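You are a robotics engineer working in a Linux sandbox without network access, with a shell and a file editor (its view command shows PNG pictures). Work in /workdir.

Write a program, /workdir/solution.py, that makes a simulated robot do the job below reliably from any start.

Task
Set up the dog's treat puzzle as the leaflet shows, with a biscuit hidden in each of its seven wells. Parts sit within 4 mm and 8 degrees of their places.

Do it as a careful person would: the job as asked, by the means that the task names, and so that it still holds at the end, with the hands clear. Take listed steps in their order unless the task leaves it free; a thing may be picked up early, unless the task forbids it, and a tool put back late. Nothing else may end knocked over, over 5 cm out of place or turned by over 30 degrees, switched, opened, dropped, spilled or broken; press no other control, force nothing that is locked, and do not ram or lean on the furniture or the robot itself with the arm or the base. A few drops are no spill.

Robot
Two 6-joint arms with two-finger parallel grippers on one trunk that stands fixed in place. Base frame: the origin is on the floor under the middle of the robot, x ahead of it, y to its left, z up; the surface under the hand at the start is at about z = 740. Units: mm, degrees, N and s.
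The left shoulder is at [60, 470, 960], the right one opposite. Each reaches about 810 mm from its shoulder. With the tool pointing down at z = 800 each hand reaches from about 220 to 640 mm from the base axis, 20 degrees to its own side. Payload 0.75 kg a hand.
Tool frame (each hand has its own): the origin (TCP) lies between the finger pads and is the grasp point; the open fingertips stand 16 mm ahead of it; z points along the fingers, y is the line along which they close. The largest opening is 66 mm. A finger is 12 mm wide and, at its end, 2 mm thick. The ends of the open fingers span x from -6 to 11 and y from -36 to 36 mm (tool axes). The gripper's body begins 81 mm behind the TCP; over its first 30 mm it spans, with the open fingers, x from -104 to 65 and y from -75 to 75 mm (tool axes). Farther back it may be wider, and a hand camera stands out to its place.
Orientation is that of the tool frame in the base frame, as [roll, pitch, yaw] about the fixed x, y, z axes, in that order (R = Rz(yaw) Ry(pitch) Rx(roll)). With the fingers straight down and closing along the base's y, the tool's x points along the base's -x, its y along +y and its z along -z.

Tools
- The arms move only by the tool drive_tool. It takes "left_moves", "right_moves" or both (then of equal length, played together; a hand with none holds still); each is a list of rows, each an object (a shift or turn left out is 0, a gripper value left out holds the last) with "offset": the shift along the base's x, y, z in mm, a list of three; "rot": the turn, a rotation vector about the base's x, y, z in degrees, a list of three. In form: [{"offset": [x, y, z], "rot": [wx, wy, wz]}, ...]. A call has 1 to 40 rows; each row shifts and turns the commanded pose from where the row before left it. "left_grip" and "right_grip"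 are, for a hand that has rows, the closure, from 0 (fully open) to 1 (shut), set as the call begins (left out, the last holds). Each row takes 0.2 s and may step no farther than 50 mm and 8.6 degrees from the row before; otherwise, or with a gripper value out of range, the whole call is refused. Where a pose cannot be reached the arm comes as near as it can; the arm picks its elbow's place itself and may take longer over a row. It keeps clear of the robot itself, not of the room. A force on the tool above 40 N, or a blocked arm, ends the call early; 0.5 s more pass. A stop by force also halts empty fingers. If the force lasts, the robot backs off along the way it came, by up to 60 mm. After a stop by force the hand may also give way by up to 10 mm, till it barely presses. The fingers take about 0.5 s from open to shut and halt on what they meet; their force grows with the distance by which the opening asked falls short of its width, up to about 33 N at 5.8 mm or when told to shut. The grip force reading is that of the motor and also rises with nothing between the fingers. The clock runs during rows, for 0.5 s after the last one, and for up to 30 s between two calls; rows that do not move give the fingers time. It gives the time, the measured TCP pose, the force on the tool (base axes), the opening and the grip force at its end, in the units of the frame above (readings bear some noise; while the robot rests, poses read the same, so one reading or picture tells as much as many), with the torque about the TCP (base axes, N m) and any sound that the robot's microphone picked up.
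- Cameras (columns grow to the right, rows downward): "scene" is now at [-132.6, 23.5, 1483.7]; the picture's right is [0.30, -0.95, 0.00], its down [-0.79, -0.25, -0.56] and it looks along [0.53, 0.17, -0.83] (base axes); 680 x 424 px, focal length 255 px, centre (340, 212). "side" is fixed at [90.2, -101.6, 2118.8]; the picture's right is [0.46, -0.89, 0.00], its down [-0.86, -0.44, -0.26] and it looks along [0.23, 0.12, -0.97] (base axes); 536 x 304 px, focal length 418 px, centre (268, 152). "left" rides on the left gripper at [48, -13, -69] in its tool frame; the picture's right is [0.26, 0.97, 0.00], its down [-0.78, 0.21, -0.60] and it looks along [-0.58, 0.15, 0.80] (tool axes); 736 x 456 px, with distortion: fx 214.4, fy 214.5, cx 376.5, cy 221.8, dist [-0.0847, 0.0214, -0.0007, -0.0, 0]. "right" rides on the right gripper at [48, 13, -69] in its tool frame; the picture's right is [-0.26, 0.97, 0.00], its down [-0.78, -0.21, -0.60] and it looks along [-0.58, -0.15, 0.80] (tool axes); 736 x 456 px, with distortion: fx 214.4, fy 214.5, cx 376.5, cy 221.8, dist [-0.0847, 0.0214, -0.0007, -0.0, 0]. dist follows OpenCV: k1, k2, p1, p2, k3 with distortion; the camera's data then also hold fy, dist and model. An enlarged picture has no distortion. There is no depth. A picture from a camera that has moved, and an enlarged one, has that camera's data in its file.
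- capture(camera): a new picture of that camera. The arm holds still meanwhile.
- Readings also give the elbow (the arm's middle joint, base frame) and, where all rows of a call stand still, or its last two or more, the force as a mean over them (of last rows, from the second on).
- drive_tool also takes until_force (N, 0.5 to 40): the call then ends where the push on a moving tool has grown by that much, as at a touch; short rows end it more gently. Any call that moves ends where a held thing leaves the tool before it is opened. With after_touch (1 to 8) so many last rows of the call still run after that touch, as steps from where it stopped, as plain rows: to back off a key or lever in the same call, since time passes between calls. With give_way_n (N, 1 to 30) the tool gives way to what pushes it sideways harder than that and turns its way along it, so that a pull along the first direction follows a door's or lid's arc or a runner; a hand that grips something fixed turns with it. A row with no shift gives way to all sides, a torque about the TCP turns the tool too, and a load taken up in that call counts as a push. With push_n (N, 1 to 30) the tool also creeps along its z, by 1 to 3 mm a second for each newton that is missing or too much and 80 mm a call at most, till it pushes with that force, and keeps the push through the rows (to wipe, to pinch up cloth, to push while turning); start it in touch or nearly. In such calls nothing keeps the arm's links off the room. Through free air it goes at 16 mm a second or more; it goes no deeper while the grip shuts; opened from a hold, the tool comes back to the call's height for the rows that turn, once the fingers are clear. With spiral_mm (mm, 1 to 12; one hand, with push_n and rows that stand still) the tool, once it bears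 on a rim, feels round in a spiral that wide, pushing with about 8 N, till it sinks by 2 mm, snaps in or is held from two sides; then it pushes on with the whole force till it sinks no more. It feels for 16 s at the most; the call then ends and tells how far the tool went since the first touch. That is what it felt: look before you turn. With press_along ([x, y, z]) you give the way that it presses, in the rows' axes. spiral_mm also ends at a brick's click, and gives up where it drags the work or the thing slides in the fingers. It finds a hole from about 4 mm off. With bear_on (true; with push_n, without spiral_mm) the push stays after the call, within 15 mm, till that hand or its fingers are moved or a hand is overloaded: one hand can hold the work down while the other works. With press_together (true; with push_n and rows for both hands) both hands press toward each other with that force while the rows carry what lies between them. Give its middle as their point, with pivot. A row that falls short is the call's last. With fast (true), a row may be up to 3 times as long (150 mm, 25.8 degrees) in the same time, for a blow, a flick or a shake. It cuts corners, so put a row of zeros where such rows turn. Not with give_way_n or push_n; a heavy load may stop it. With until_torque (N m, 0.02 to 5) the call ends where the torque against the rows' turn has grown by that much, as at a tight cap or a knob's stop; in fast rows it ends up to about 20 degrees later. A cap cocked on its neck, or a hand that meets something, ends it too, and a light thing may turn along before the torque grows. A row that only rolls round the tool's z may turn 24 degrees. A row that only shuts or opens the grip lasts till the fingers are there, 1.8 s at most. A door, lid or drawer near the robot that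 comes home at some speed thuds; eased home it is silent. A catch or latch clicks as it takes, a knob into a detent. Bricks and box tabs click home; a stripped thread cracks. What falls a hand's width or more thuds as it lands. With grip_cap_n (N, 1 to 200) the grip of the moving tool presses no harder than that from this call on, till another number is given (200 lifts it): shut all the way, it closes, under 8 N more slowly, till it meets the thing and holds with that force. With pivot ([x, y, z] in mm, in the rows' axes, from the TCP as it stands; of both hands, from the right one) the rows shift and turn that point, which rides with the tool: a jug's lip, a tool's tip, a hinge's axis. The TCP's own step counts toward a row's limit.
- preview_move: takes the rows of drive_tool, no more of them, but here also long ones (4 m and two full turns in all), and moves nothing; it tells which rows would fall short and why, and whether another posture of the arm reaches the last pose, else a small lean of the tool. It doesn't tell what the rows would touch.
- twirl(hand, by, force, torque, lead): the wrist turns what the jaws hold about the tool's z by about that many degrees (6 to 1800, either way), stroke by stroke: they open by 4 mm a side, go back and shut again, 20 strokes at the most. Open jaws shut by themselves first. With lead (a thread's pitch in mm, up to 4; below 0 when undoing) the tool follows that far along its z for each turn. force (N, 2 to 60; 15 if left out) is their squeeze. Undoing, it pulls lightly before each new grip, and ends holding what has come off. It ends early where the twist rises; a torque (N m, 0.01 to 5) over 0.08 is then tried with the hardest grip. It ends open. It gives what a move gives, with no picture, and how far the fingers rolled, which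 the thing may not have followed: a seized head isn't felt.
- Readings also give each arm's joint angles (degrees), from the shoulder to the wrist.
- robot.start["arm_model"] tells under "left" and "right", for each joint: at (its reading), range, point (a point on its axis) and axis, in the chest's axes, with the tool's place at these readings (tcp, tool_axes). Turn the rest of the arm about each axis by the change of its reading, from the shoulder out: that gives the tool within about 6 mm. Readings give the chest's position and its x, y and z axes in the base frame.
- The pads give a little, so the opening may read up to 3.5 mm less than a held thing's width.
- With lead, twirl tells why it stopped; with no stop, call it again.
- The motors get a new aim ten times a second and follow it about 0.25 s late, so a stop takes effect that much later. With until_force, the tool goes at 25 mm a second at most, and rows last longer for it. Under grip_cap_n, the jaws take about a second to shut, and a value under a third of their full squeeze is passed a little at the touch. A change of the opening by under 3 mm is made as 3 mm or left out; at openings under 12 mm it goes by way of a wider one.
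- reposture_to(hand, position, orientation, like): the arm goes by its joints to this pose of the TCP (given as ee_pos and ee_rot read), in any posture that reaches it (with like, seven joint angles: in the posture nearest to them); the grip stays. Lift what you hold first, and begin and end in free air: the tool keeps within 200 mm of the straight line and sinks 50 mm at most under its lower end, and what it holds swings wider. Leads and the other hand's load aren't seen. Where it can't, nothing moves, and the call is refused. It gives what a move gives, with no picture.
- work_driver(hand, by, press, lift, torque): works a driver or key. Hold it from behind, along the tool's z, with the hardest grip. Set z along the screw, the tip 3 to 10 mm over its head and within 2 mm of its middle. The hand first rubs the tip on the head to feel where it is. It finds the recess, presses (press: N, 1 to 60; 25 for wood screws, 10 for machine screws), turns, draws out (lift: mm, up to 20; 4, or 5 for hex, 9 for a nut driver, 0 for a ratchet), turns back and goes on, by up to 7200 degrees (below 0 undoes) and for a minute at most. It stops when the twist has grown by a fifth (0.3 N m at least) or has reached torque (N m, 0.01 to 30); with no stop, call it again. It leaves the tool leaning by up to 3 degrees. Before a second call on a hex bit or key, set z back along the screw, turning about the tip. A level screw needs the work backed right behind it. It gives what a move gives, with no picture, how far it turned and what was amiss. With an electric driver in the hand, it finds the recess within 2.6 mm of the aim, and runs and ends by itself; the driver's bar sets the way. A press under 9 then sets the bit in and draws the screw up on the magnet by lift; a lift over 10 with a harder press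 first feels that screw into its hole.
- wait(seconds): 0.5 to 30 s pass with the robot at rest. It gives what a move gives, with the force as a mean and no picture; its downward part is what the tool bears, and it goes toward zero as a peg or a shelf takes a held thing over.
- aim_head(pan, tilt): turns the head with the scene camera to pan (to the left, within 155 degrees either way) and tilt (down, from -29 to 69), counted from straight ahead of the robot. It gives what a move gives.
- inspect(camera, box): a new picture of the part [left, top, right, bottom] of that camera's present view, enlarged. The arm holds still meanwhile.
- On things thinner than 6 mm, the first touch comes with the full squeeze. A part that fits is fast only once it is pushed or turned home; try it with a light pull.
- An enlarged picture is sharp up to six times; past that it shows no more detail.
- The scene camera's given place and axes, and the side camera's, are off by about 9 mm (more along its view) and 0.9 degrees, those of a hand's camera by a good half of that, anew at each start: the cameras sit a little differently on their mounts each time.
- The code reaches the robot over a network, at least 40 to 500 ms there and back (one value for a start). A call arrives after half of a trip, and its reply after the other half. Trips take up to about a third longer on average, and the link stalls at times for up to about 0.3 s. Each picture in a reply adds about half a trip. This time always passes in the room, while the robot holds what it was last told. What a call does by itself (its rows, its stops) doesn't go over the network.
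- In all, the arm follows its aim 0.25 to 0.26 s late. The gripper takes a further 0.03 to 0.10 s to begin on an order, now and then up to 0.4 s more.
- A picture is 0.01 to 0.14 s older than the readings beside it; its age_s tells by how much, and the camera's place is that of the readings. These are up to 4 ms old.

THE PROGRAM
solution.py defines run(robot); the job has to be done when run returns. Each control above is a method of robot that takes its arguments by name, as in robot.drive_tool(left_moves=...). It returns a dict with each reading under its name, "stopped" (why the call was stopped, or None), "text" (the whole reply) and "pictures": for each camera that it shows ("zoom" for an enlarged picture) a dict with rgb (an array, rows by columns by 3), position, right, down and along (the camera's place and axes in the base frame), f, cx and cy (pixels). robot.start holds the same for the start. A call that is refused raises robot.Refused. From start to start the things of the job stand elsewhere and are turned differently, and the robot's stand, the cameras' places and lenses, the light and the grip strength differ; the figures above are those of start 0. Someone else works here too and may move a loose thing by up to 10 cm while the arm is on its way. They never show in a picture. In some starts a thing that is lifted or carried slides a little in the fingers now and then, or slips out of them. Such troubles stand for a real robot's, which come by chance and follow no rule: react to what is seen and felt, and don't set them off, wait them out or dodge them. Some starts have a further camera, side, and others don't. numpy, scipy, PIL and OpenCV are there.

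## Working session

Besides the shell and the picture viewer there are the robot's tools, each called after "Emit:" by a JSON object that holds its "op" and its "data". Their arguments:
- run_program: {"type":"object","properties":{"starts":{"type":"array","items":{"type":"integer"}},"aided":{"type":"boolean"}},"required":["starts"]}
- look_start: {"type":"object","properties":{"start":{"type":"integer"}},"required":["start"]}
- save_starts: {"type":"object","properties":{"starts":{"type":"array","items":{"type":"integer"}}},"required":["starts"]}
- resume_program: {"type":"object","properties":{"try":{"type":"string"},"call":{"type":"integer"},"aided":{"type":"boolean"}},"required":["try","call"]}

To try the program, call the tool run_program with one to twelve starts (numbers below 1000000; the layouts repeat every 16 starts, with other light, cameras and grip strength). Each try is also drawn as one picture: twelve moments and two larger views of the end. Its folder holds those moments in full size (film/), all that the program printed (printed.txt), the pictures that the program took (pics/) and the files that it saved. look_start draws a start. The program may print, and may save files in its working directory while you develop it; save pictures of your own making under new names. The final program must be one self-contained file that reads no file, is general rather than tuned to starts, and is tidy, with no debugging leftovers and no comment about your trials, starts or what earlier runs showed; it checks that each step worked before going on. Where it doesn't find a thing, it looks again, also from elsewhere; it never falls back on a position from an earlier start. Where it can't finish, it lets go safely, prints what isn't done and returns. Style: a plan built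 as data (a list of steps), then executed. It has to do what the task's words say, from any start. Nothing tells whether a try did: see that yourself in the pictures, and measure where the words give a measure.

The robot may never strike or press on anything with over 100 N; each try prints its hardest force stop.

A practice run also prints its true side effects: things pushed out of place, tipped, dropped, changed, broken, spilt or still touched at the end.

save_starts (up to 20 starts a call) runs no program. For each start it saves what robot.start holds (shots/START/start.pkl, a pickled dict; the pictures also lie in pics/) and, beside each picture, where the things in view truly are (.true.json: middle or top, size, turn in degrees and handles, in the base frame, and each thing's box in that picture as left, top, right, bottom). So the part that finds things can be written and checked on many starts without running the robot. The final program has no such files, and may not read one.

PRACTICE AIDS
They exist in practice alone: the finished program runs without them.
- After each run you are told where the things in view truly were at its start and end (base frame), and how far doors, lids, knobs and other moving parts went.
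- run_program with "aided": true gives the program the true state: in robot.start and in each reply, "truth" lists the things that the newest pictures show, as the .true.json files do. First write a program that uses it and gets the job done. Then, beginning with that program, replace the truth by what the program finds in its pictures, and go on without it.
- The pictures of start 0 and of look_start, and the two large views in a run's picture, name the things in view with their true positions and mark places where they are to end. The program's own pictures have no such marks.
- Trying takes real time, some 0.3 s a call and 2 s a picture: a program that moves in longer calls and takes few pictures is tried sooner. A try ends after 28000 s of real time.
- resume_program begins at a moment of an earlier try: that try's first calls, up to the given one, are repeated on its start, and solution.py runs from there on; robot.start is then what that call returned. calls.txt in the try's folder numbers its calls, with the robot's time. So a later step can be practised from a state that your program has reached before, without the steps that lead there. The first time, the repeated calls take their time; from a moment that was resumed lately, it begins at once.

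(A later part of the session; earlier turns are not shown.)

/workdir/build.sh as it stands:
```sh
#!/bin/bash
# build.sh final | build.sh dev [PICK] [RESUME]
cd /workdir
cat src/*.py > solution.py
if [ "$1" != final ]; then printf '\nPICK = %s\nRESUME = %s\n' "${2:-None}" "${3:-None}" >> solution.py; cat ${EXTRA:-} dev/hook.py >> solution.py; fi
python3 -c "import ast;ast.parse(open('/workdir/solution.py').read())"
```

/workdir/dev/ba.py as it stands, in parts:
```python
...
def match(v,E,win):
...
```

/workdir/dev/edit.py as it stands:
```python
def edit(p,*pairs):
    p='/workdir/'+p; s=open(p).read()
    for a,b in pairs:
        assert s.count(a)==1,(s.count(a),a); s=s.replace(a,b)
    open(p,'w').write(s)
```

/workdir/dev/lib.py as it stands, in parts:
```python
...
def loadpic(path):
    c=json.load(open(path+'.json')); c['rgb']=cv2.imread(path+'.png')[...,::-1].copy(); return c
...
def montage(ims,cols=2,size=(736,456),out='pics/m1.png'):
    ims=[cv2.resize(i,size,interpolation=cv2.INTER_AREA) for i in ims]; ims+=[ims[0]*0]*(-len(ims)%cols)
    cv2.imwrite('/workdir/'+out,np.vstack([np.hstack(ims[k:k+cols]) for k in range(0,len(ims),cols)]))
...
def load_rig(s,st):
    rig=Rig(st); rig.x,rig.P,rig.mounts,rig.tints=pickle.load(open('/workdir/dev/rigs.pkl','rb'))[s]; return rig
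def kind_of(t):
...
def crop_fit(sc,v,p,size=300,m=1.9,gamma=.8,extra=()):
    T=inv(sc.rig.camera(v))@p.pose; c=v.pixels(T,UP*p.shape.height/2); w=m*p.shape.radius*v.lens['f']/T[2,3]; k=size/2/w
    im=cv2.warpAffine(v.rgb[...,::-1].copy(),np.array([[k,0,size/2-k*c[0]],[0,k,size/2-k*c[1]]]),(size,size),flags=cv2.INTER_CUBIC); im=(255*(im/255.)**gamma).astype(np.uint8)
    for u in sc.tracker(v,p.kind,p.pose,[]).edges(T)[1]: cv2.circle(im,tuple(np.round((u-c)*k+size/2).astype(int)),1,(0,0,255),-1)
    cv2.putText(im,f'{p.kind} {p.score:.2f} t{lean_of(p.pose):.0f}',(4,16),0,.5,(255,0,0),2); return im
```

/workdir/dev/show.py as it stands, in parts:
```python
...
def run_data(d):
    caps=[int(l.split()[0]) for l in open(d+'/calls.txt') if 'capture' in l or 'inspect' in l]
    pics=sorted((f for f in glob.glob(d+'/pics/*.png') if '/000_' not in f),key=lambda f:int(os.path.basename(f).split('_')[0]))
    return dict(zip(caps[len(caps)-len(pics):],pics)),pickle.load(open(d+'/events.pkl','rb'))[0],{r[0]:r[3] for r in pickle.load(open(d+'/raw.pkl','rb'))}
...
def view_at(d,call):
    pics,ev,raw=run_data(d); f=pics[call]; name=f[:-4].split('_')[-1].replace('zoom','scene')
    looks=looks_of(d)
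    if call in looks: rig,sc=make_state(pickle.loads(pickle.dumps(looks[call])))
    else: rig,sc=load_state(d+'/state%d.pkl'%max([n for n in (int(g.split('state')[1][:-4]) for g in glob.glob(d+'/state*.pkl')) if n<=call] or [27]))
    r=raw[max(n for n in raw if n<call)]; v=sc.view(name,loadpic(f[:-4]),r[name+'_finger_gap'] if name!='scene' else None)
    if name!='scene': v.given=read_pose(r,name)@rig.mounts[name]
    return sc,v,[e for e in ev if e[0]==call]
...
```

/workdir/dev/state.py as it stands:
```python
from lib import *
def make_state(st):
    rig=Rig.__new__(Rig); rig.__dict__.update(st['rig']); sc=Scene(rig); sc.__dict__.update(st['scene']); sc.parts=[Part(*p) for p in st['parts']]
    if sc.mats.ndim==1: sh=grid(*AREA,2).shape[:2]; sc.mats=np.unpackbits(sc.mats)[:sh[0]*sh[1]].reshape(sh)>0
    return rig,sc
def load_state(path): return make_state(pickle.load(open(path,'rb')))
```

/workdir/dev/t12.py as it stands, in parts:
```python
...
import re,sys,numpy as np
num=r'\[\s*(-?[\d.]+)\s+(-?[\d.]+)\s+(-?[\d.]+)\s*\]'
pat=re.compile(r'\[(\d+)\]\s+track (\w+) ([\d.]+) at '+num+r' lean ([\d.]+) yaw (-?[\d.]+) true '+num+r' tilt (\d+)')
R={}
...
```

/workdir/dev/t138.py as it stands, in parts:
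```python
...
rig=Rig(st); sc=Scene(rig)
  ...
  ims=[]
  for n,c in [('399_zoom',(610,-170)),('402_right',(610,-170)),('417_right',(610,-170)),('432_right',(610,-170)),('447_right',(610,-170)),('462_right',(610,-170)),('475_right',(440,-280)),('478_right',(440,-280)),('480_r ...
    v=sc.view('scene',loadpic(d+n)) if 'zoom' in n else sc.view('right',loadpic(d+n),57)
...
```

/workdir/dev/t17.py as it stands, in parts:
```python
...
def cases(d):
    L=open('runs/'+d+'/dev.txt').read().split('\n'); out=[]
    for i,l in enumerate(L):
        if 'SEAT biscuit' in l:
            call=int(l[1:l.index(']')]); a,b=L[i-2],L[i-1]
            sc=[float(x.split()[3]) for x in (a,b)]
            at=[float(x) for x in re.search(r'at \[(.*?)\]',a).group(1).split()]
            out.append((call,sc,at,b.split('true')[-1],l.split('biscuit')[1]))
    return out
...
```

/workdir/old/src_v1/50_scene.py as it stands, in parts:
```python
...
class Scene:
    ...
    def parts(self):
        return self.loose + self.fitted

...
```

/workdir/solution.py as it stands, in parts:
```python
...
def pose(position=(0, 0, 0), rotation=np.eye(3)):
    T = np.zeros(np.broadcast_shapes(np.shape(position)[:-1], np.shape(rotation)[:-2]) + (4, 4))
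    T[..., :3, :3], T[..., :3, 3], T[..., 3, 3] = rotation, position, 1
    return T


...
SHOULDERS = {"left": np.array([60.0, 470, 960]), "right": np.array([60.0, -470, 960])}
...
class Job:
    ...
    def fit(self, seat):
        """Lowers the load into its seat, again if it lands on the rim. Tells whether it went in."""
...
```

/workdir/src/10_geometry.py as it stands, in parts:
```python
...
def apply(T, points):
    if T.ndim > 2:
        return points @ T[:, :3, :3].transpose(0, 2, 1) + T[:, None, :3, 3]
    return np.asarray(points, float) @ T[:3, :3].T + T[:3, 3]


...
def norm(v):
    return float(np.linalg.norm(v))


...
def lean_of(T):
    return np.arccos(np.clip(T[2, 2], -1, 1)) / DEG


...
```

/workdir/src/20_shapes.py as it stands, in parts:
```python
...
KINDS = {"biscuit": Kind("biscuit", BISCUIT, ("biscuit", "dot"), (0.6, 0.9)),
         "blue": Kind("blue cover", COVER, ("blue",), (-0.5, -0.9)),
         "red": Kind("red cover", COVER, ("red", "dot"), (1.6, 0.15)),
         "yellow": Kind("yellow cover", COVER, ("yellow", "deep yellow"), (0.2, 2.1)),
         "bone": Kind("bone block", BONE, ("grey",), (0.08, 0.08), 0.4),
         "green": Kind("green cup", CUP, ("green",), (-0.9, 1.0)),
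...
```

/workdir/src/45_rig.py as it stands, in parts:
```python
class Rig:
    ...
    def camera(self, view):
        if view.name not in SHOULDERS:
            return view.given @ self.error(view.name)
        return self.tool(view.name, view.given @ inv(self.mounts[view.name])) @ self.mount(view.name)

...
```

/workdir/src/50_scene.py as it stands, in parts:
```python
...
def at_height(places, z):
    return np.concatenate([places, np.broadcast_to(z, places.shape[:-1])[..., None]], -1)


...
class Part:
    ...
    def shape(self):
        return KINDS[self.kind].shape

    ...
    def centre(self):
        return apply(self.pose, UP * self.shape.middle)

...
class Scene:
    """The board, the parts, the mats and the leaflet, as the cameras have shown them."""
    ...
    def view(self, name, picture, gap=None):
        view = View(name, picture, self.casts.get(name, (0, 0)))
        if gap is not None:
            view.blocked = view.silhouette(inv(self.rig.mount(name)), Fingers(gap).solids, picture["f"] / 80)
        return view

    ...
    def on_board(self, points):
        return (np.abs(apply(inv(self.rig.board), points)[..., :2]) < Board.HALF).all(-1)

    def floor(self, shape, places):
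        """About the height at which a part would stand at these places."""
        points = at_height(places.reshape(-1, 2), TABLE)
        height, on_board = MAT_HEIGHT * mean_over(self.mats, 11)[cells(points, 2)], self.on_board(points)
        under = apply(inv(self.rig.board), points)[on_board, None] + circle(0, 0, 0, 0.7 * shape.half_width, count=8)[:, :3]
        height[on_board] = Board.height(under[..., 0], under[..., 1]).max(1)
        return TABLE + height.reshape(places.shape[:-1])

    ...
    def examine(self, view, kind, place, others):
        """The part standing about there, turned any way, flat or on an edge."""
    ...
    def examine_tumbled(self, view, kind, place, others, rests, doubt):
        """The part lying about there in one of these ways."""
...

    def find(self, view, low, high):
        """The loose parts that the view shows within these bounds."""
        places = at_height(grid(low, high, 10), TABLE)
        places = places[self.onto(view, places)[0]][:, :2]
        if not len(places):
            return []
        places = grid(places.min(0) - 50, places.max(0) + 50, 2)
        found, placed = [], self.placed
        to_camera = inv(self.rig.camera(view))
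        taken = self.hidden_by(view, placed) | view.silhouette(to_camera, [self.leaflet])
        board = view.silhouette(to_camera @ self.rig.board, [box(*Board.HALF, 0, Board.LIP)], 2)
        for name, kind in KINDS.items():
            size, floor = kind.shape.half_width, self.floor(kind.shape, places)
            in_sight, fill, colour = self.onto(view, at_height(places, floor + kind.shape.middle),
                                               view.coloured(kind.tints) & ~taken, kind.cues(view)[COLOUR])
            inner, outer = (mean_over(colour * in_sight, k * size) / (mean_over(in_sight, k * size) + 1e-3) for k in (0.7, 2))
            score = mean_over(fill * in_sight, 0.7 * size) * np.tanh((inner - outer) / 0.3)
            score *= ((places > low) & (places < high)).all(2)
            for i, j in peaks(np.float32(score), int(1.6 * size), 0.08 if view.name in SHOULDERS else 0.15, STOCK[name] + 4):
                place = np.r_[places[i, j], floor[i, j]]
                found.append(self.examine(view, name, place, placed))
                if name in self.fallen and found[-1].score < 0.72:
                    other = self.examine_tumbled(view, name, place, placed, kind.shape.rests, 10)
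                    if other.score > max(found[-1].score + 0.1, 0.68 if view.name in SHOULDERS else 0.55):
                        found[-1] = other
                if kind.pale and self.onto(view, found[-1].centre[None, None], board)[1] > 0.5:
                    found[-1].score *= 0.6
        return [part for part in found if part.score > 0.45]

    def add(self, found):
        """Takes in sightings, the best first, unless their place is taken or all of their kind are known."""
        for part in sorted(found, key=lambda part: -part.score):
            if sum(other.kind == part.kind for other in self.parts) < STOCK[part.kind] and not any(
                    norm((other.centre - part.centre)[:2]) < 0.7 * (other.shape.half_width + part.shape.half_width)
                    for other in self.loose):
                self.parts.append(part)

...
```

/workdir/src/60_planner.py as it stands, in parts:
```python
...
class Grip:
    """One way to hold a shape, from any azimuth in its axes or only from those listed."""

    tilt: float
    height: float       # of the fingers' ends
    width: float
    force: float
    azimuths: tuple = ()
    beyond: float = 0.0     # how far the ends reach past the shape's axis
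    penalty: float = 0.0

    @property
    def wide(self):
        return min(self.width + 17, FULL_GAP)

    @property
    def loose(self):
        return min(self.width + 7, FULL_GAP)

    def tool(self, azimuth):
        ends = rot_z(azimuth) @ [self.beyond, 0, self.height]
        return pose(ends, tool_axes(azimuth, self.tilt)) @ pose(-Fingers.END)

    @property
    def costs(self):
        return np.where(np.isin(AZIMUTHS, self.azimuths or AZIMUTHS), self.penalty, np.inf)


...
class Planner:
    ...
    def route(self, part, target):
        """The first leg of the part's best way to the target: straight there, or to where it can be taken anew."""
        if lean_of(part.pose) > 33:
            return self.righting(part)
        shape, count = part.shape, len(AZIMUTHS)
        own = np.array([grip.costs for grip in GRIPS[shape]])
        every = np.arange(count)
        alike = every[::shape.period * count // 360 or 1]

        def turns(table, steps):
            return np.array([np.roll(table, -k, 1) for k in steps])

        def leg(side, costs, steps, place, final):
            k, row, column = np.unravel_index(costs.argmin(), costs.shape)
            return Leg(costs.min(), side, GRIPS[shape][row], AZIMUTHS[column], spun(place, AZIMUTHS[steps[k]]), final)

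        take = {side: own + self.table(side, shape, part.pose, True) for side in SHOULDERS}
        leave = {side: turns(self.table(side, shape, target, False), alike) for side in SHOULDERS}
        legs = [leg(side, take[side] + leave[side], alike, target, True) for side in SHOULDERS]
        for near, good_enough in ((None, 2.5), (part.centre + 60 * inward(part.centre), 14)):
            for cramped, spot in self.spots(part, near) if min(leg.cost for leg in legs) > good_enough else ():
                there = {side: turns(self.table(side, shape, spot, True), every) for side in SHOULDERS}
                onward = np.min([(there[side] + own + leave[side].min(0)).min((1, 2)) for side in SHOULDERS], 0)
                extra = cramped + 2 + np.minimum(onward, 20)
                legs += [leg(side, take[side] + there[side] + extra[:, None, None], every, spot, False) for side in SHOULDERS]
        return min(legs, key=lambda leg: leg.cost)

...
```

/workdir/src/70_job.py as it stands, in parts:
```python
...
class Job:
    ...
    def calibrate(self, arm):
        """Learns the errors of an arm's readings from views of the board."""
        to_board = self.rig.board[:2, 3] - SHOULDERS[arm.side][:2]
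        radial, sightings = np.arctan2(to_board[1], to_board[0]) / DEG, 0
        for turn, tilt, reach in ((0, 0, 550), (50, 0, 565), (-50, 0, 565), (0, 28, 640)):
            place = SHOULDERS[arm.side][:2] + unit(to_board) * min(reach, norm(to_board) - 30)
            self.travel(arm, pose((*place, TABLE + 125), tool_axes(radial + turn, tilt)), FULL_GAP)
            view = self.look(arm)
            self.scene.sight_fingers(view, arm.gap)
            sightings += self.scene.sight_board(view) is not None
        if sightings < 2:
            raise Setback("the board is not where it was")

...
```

```bash
cd /workdir; cat > dev/t034.py <<'EOF'
from show import *
ims=[]
for call in (64,):
    sc,v,ev=view_at('runs/034_start6',call); ims.append(v.rgb[...,::-1].copy())
    P=apply(sc.rig.board,(-466.3,241.1,0)); print(P)
    p=sc.examine(v,'green',P,[]); print('upright at the true place',p.score); ims.append(cv2.copyMakeBorder(crop_fit(sc,v,p,456),0,0,0,280,0))
    e0=Scene.examine
    def spy0(self,*a):
        p=e0(self,*a); print('    upright',p.kind,a[2],round(p.score,2),p.centre.round()); return p
    Scene.examine=spy0; print([(p.kind,p.score) for p in sc.find(v,P[:2]-60,P[:2]+60)]); Scene.examine=e0
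pics,_,_=run_data('runs/034_start6')
for call in (60,61,62):
    sc,v,ev=view_at('runs/034_start6',call)
    for e in ev:
        p=Part(e[2],sc.rig.camera(v)@e[3],e[4])
        if e[2]=='green' and lean_of(p.pose)>30:
            q=sc.examine(v,'green',P,[]); print(call,p.score,q.score)
            ims+=[cv2.copyMakeBorder(crop_fit(sc,v,x,456),0,0,0,280,0) for x in (p,q)]
montage(ims,2,(552,342))
EOF
python3 dev/t034.py
```

```text
[678.74 465.44 740.  ]
upright at the true place 0.7513224
    upright biscuit [662.74 435.44 740.  ] 0.04 [689. 442. 748.]
    upright green [712.74 489.44 740.  ] 0.37 [688. 476. 760.]
[]
62 0.6925946013565613 0.6911086
```

View /workdir/pics/m1.png

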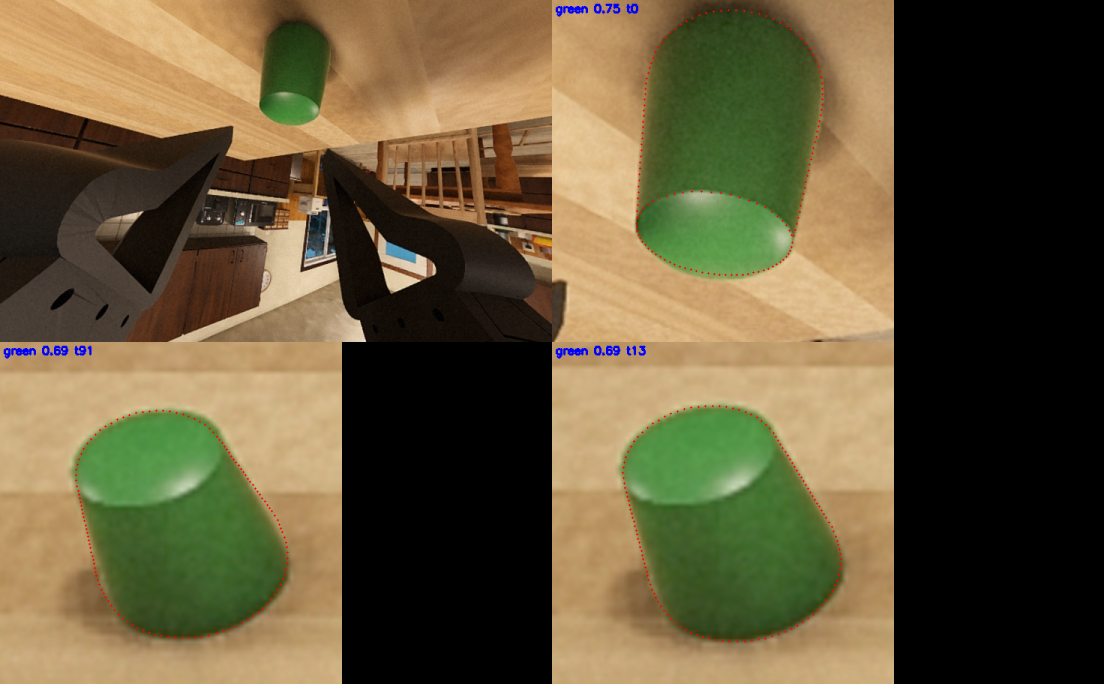

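```bash
cd /workdir; cat > dev/tumbtest.py <<'EOF'
"""for logged pick views (aided runs, upright parts): upright score, again score, tumbled score of every candidate"""
from show import *
num=r'\[\s*(-?[\d.]+)\s+(-?[\d.]+)\s+(-?[\d.]+)\s*\]'
pat=re.compile(r'\[(\d+)\]\s+found (\w+) ([\d.]+) at '+num+r' lean ([\d.]+) yaw (-?[\d.]+) true '+num+r' tilt (\d+)')
out=[]
for d in sys.argv[2:]:
    calls={}
    for l in open(d+'/dev.txt'):
        m=pat.match(l)
        if m: calls.setdefault(int(m[1]),np.array([float(m[k]) for k in(9,10,11)]))
    for call,c in calls.items():
        sc,v,ev=view_at(d,call); c=apply(sc.rig.board,c)[:2]; e0=Scene.examine
        def spy(self,view,kind,place,others):
            p=e0(self,view,kind,place,others)
            if p.score<0.72:
                q=e0(self,view,kind,at_height(p.centre[:2],self.floor(p.shape,p.centre[:2])),others)
                t=self.examine_tumbled(view,kind,place,others,p.shape.rests,10)
                out.append(dict(d=d,call=call,kind=kind,up=p.score,ran=norm((p.centre-place)[:2]),again=q.score,tumb=t.score,lean=lean_of(t.pose),at=q.centre,
                                im=np.hstack([crop_fit(sc,v,x,150) for x in(p,q,t)]) if max(t.score,q.score)>.45 else None))
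            return p
        Scene.examine=spy; sc.fallen=set(); sc.find(v,c-60,c+60); Scene.examine=e0
    print(d,len(calls),len(out),flush=True)
pickle.dump(out,open(sys.argv[1],'wb'))
EOF
export OMP_NUM_THREADS=1; (timeout 560 python3 dev/tumbtest.py /tmp/ta.pkl runs/014_start{8,10,12,14} runs/034_start6 > /tmp/ta.log 2>&1 &) ; timeout 560 python3 dev/tumbtest.py /tmp/tb.pkl runs/014_start{9,11,13,15} runs/034_start13; sleep 5; cat /tmp/ta.log
```

```text
runs/014_start9 17 18
runs/014_start11 20 47
runs/014_start13 20 72
runs/014_start15 21 107
runs/034_start13 6 118
runs/014_start8 17 17
runs/014_start10 21 44
runs/014_start12 22 67
runs/014_start14 20 96
runs/034_start6 8 112
```

```bash
cd /workdir; cmp solution.py old/solution_v6.py && echo same; cat > dev/tumbshow.py <<'EOF'
from lib import *
R=pickle.load(open('/tmp/ta.pkl','rb'))+pickle.load(open('/tmp/tb.pkl','rb'))
print(len(R))
T=[r for r in R if r['tumb']>max(r['up']+.1,.5)]
A=[r for r in R if r['again']>max(r['up']+.08,.45)]
for name,S in(('tumbled',T),('again',A)):
    print(name)
    for r in S: print('  ',r['d'][5:],r['call'],r['kind'],'up %.2f ran %.0f again %.2f tumb %.2f lean %.0f'%(r['up'],r['ran'],r['again'],r['tumb'],r['lean']))
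ims=[r['im'] for r in T+A]
if ims: montage(ims[:18],3,(450,150))
EOF
python3 dev/tumbshow.py
```

```text
same
230
tumbled
   014_start8 73 bone up 0.32 ran 21 again 0.46 tumb 0.50 lean 138
   014_start8 319 green up 0.13 ran 16 again 0.10 tumb 0.55 lean 91
   014_start10 30 biscuit up 0.14 ran 7 again 0.14 tumb 0.60 lean 94
   014_start12 121 bone up 0.10 ran 8 again 0.06 tumb 0.54 lean 106
   014_start12 155 biscuit up 0.03 ran 16 again 0.11 tumb 0.59 lean 83
   014_start12 176 orange up 0.09 ran 5 again 0.87 tumb 0.60 lean 88
   014_start12 204 biscuit up 0.02 ran 13 again 0.02 tumb 0.52 lean 82
   014_start14 45 bone up 0.38 ran 14 again 0.37 tumb 0.69 lean 179
   014_start14 59 biscuit up 0.03 ran 21 again 0.87 tumb 0.66 lean 97
   014_start14 104 biscuit up 0.03 ran 7 again 0.04 tumb 0.65 lean 98
   034_start6 99 bone up 0.51 ran 25 again 0.52 tumb 0.77 lean 100
   034_start6 177 bone up 0.10 ran 6 again 0.09 tumb 0.51 lean 171
   014_start9 30 yellow up 0.40 ran 13 again 0.38 tumb 0.59 lean 127
   014_start11 62 bone up 0.61 ran 13 again 0.56 tumb 0.76 lean 177
   014_start11 99 bone up 0.39 ran 13 again 0.53 tumb 0.71 lean 178
   014_start11 371 bone up 0.30 ran 29 again 0.35 tumb 0.52 lean 136
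   014_start13 223 yellow up 0.09 ran 5 again 0.08 tumb 0.83 lean 177
   014_start15 328 bone up 0.31 ran 9 again 0.31 tumb 0.61 lean 176
   014_start15 332 bone up 0.49 ran 8 again 0.56 tumb 0.60 lean 175
again
   014_start8 73 bone up 0.32 ran 21 again 0.46 tumb 0.50 lean 138
   014_start12 176 orange up 0.09 ran 5 again 0.87 tumb 0.60 lean 88
   014_start14 59 biscuit up 0.03 ran 21 again 0.87 tumb 0.66 lean 97
   014_start11 99 bone up 0.39 ran 13 again 0.53 tumb 0.71 lean 178
```

View /workdir/pics/m1.png

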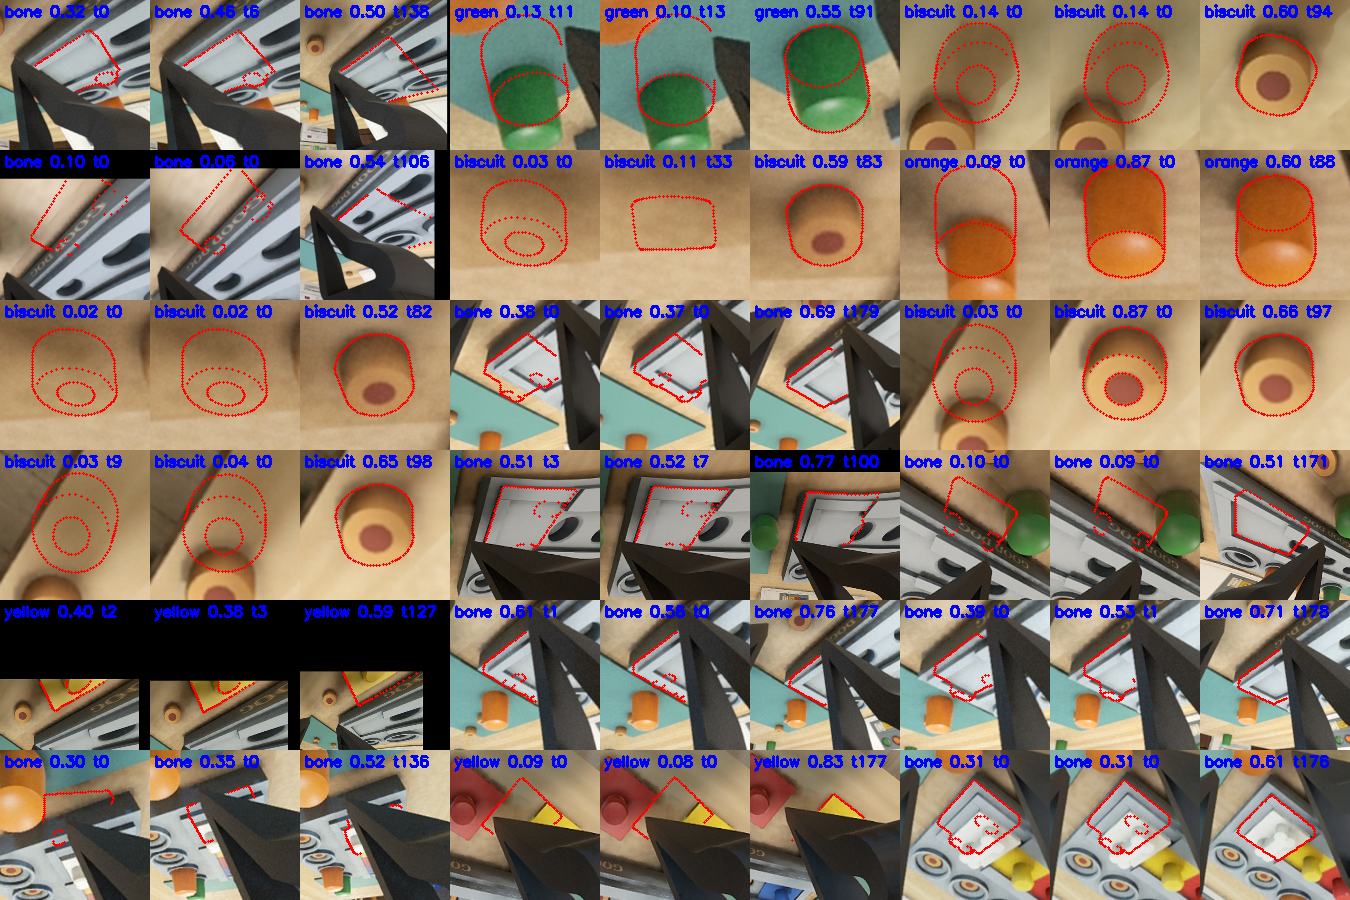

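```bash
cd /workdir; cat dev/edit.py; cat > /tmp/e.py <<'EOF'
import sys; sys.path.insert(0,'/workdir/dev')
from edit import edit
edit('/workdir/src/50_scene.py',
('''    def find(self, view, low, high):
''','''    def identify(self, view, kind, place, others):
        """The part about there: standing, unless one of its kind has fallen and a tumbled pose fits clearly better."""
        part = self.examine(view, kind, place, others)
        if kind not in self.fallen or part.score > 0.72:
            return part
        tumbled = self.examine_tumbled(view, kind, place, others, part.shape.rests, 10)
        for ended in [fit.centre[:2] for fit in (part, tumbled) if fit.score > 0.3]:
            again = self.examine(view, kind, at_height(ended, self.floor(part.shape, ended)), others)
            part = max(part, again, key=lambda fit: fit.score)
        expected = view.name not in SHOULDERS or any(
            old.kind == kind and old.tumbled and norm(old.centre - tumbled.centre) < 40 for old in self.loose)
        return tumbled if tumbled.score > max(part.score + 0.1, 0.55 if expected else 0.68) else part

    def find(self, view, low, high):
'''),
('''                place = np.r_[places[i, j], floor[i, j]]
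                found.append(self.examine(view, name, place, placed))
                if name in self.fallen and found[-1].score < 0.72:
                    other = self.examine_tumbled(view, name, place, placed, kind.shape.rests, 10)
                    if other.score > max(found[-1].score + 0.1, 0.68 if view.name in SHOULDERS else 0.55):
                        found[-1] = other
''','''                found.append(self.identify(view, name, np.r_[places[i, j], floor[i, j]], placed))
'''),
('''    @property
    def sunk(self):
''','''    @property
    def tumbled(self):
        return lean_of(self.pose) > 33

    @property
    def sunk(self):
'''))
edit('/workdir/src/60_planner.py',('''        if lean_of(part.pose) > 33:
''','''        if part.tumbled:
'''))
EOF
python3 /tmp/e.py
cat > dev/t138b.py <<'EOF'
from t138 import *
for n,c in [('399_zoom',(610,-170)),('402_right',(610,-170)),('417_right',(610,-170)),('432_right',(610,-170)),('447_right',(610,-170)),('462_right',(610,-170)),('475_right',(440,-280)),('478_right',(440,-280)),('480_right',(440,-280)),('495_right',(440,-280))]:
    v=sc.view('scene',loadpic(d+n)) if 'zoom' in n else sc.view('right',loadpic(d+n),57)
    if n=='475_right': sc.parts[0].pose[:3,3]+=(425,-270,765)-sc.parts[0].centre
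    F=[p for p in sc.find(v,np.array(c)-100,np.array(c)+100) if p.kind=='green']
    print(n,[(p.centre.round(),round(lean_of(p.pose)),round(float(p.score),2)) for p in F])
    if F: sc.parts=F[:1]
from show import view_at
for call in (62,64):
    sc,v,ev=view_at('runs/034_start6',call); P=apply(sc.rig.board,(-466.3,241.1,0)); sc.fallen.add('green')
    print(call,P,[(p.kind,p.centre.round(),round(lean_of(p.pose)),round(float(p.score),2)) for p in sc.find(v,P[:2]-60,P[:2]+60)])
EOF
python3 dev/t138b.py
```

```text
def edit(p,*pairs):
    p='/workdir/'+p; s=open(p).read()
    for a,b in pairs:
        assert s.count(a)==1,(s.count(a),a); s=s.replace(a,b)
    open(p,'w').write(s)
True
015_left True 018_left True 021_left True 024_left True 029_right True 032_right True 035_right True 038_right True 399_zoom [(array([ 620., -183.,  759.]), 96, 0.69)]
402_right [(array([ 619., -183.,  756.]), 95, 0.69)]
417_right []
432_right []
447_right []
462_right [(array([ 618., -184.,  756.]), 95, 0.78)]
475_right [(array([ 418., -264.,  768.]), 3, 0.46)]
478_right [(array([ 415., -262.,  763.]), 94, 0.73)]
480_right []
495_right [(array([ 415., -263.,  762.]), 95, 0.76)]
62 [678.74 465.44 740.  ] [('green', array([682., 465., 761.]), 9, 0.6)]
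64 [678.74 465.44 740.  ] []Traceback (most recent call last):
  File "/tmp/e.py", line 3, in <module>
    edit('/workdir/src/50_scene.py',
    ~~~~^^^^^^^^^^^^^^^^^^^^^^^^^^^^
    ('''    def find(self, view, low, high):
    ^^^^^^^^^^^^^^^^^^^^^^^^^^^^^^^^^^^^^^^^
    ...<30 lines>...
        def sunk(self):
        ^^^^^^^^^^^^^^^
    '''))
    ^^^^^
  File "/workdir/dev/edit.py", line 2, in edit
    p='/workdir/'+p; s=open(p).read()
                       ~~~~^^^
FileNotFoundError: [Errno 2] No such file or directory: '/workdir//workdir/src/50_scene.py'
```

```bash
cd /workdir; sed -i "s#edit('/workdir/src#edit('src#" /tmp/e.py; python3 /tmp/e.py && python3 dev/t138b.py
```

```text
True
015_left True 018_left True 021_left True 024_left True 029_right True 032_right True 035_right True 038_right True 399_zoom [(array([ 620., -183.,  759.]), 96, 0.69)]
402_right [(array([ 619., -183.,  756.]), 95, 0.69)]
417_right [(array([ 619., -183.,  755.]), 95, 0.67)]
432_right [(array([ 618., -183.,  755.]), 95, 0.64)]
447_right [(array([ 617., -184.,  756.]), 89, 0.66)]
462_right [(array([ 618., -184.,  756.]), 95, 0.78)]
475_right [(array([ 416., -262.,  763.]), 87, 0.66)]
478_right [(array([ 415., -262.,  763.]), 94, 0.73)]
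480_right [(array([ 416., -261.,  764.]), 86, 0.67)]
495_right [(array([ 415., -263.,  762.]), 95, 0.76)]
62 [678.74 465.44 740.  ] [('green', array([682., 466., 761.]), 13, 0.69)]
64 [678.74 465.44 740.  ] [('green', array([680., 466., 763.]), 0, 0.75)]
```

```bash
cd /workdir; cat > dev/tumbtest2.py <<'EOF'
from show import *
num=r'\[\s*(-?[\d.]+)\s+(-?[\d.]+)\s+(-?[\d.]+)\s*\]'
pat=re.compile(r'\[(\d+)\]\s+found (\w+) ([\d.]+) at '+num+r' lean ([\d.]+) yaw (-?[\d.]+) true '+num+r' tilt (\d+)')
n=0
for d in sys.argv[1:]:
    calls={}
    for l in open(d+'/dev.txt'):
        m=pat.match(l)
        if m: calls.setdefault(int(m[1]),np.array([float(m[k]) for k in(9,10,11)]))
    for call,c in calls.items():
        sc,v,ev=view_at(d,call); c=apply(sc.rig.board,c)[:2]; sc.fallen=set(KINDS)
        F=sc.find(v,c-60,c+60); n+=len(F)
        for p in F:
            if p.tumbled: print(d,call,p.kind,round(float(p.score),2),round(lean_of(p.pose)),'on board' if sc.on_board(p.centre) else '',flush=True)
print('sightings',n)
EOF
export OMP_NUM_THREADS=1; timeout 560 python3 dev/tumbtest2.py runs/014_start{8,10,12,14} runs/034_start6 > /tmp/ta.log 2>&1 & timeout 560 python3 dev/tumbtest2.py runs/014_start{9,11,13,15} runs/034_start13; wait; cat /tmp/ta.log
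```

```text
runs/014_start11 62 bone 0.46 177 on board
sightings 104
runs/034_start6 99 bone 0.46 100 on board
sightings 113
```

```bash
cd /workdir; ./build.sh final; rm -rf old/src_v7; cp -r src old/src_v7; cp solution.py old/solution_v7.py; diff old/solution_v6.py solution.py
```

```text
831a832,835
>     def tumbled(self):
>         return lean_of(self.pose) > 33
> 
>     @property
1060a1065,1077
>     def identify(self, view, kind, place, others):
>         """The part about there: standing, unless one of its kind has fallen and a tumbled pose fits clearly better."""
>         part = self.examine(view, kind, place, others)
>         if kind not in self.fallen or part.score > 0.72:
>             return part
>         tumbled = self.examine_tumbled(view, kind, place, others, part.shape.rests, 10)
>         for ended in [fit.centre[:2] for fit in (part, tumbled) if fit.score > 0.3]:
>             again = self.examine(view, kind, at_height(ended, self.floor(part.shape, ended)), others)
>             part = max(part, again, key=lambda fit: fit.score)
>         expected = view.name not in SHOULDERS or any(
>             old.kind == kind and old.tumbled and norm(old.centre - tumbled.centre) < 40 for old in self.loose)
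>         return tumbled if tumbled.score > max(part.score + 0.1, 0.55 if expected else 0.68) else part
> 
1080,1085c1097
<                 place = np.r_[places[i, j], floor[i, j]]
<                 found.append(self.examine(view, name, place, placed))
<                 if name in self.fallen and found[-1].score < 0.72:
<                     other = self.examine_tumbled(view, name, place, placed, kind.shape.rests, 10)
<                     if other.score > max(found[-1].score + 0.1, 0.68 if view.name in SHOULDERS else 0.55):
<                         found[-1] = other
---
>                 found.append(self.identify(view, name, np.r_[places[i, j], floor[i, j]], placed))
1265c1277
<         if lean_of(part.pose) > 33:
---
>         if part.tumbled:
```

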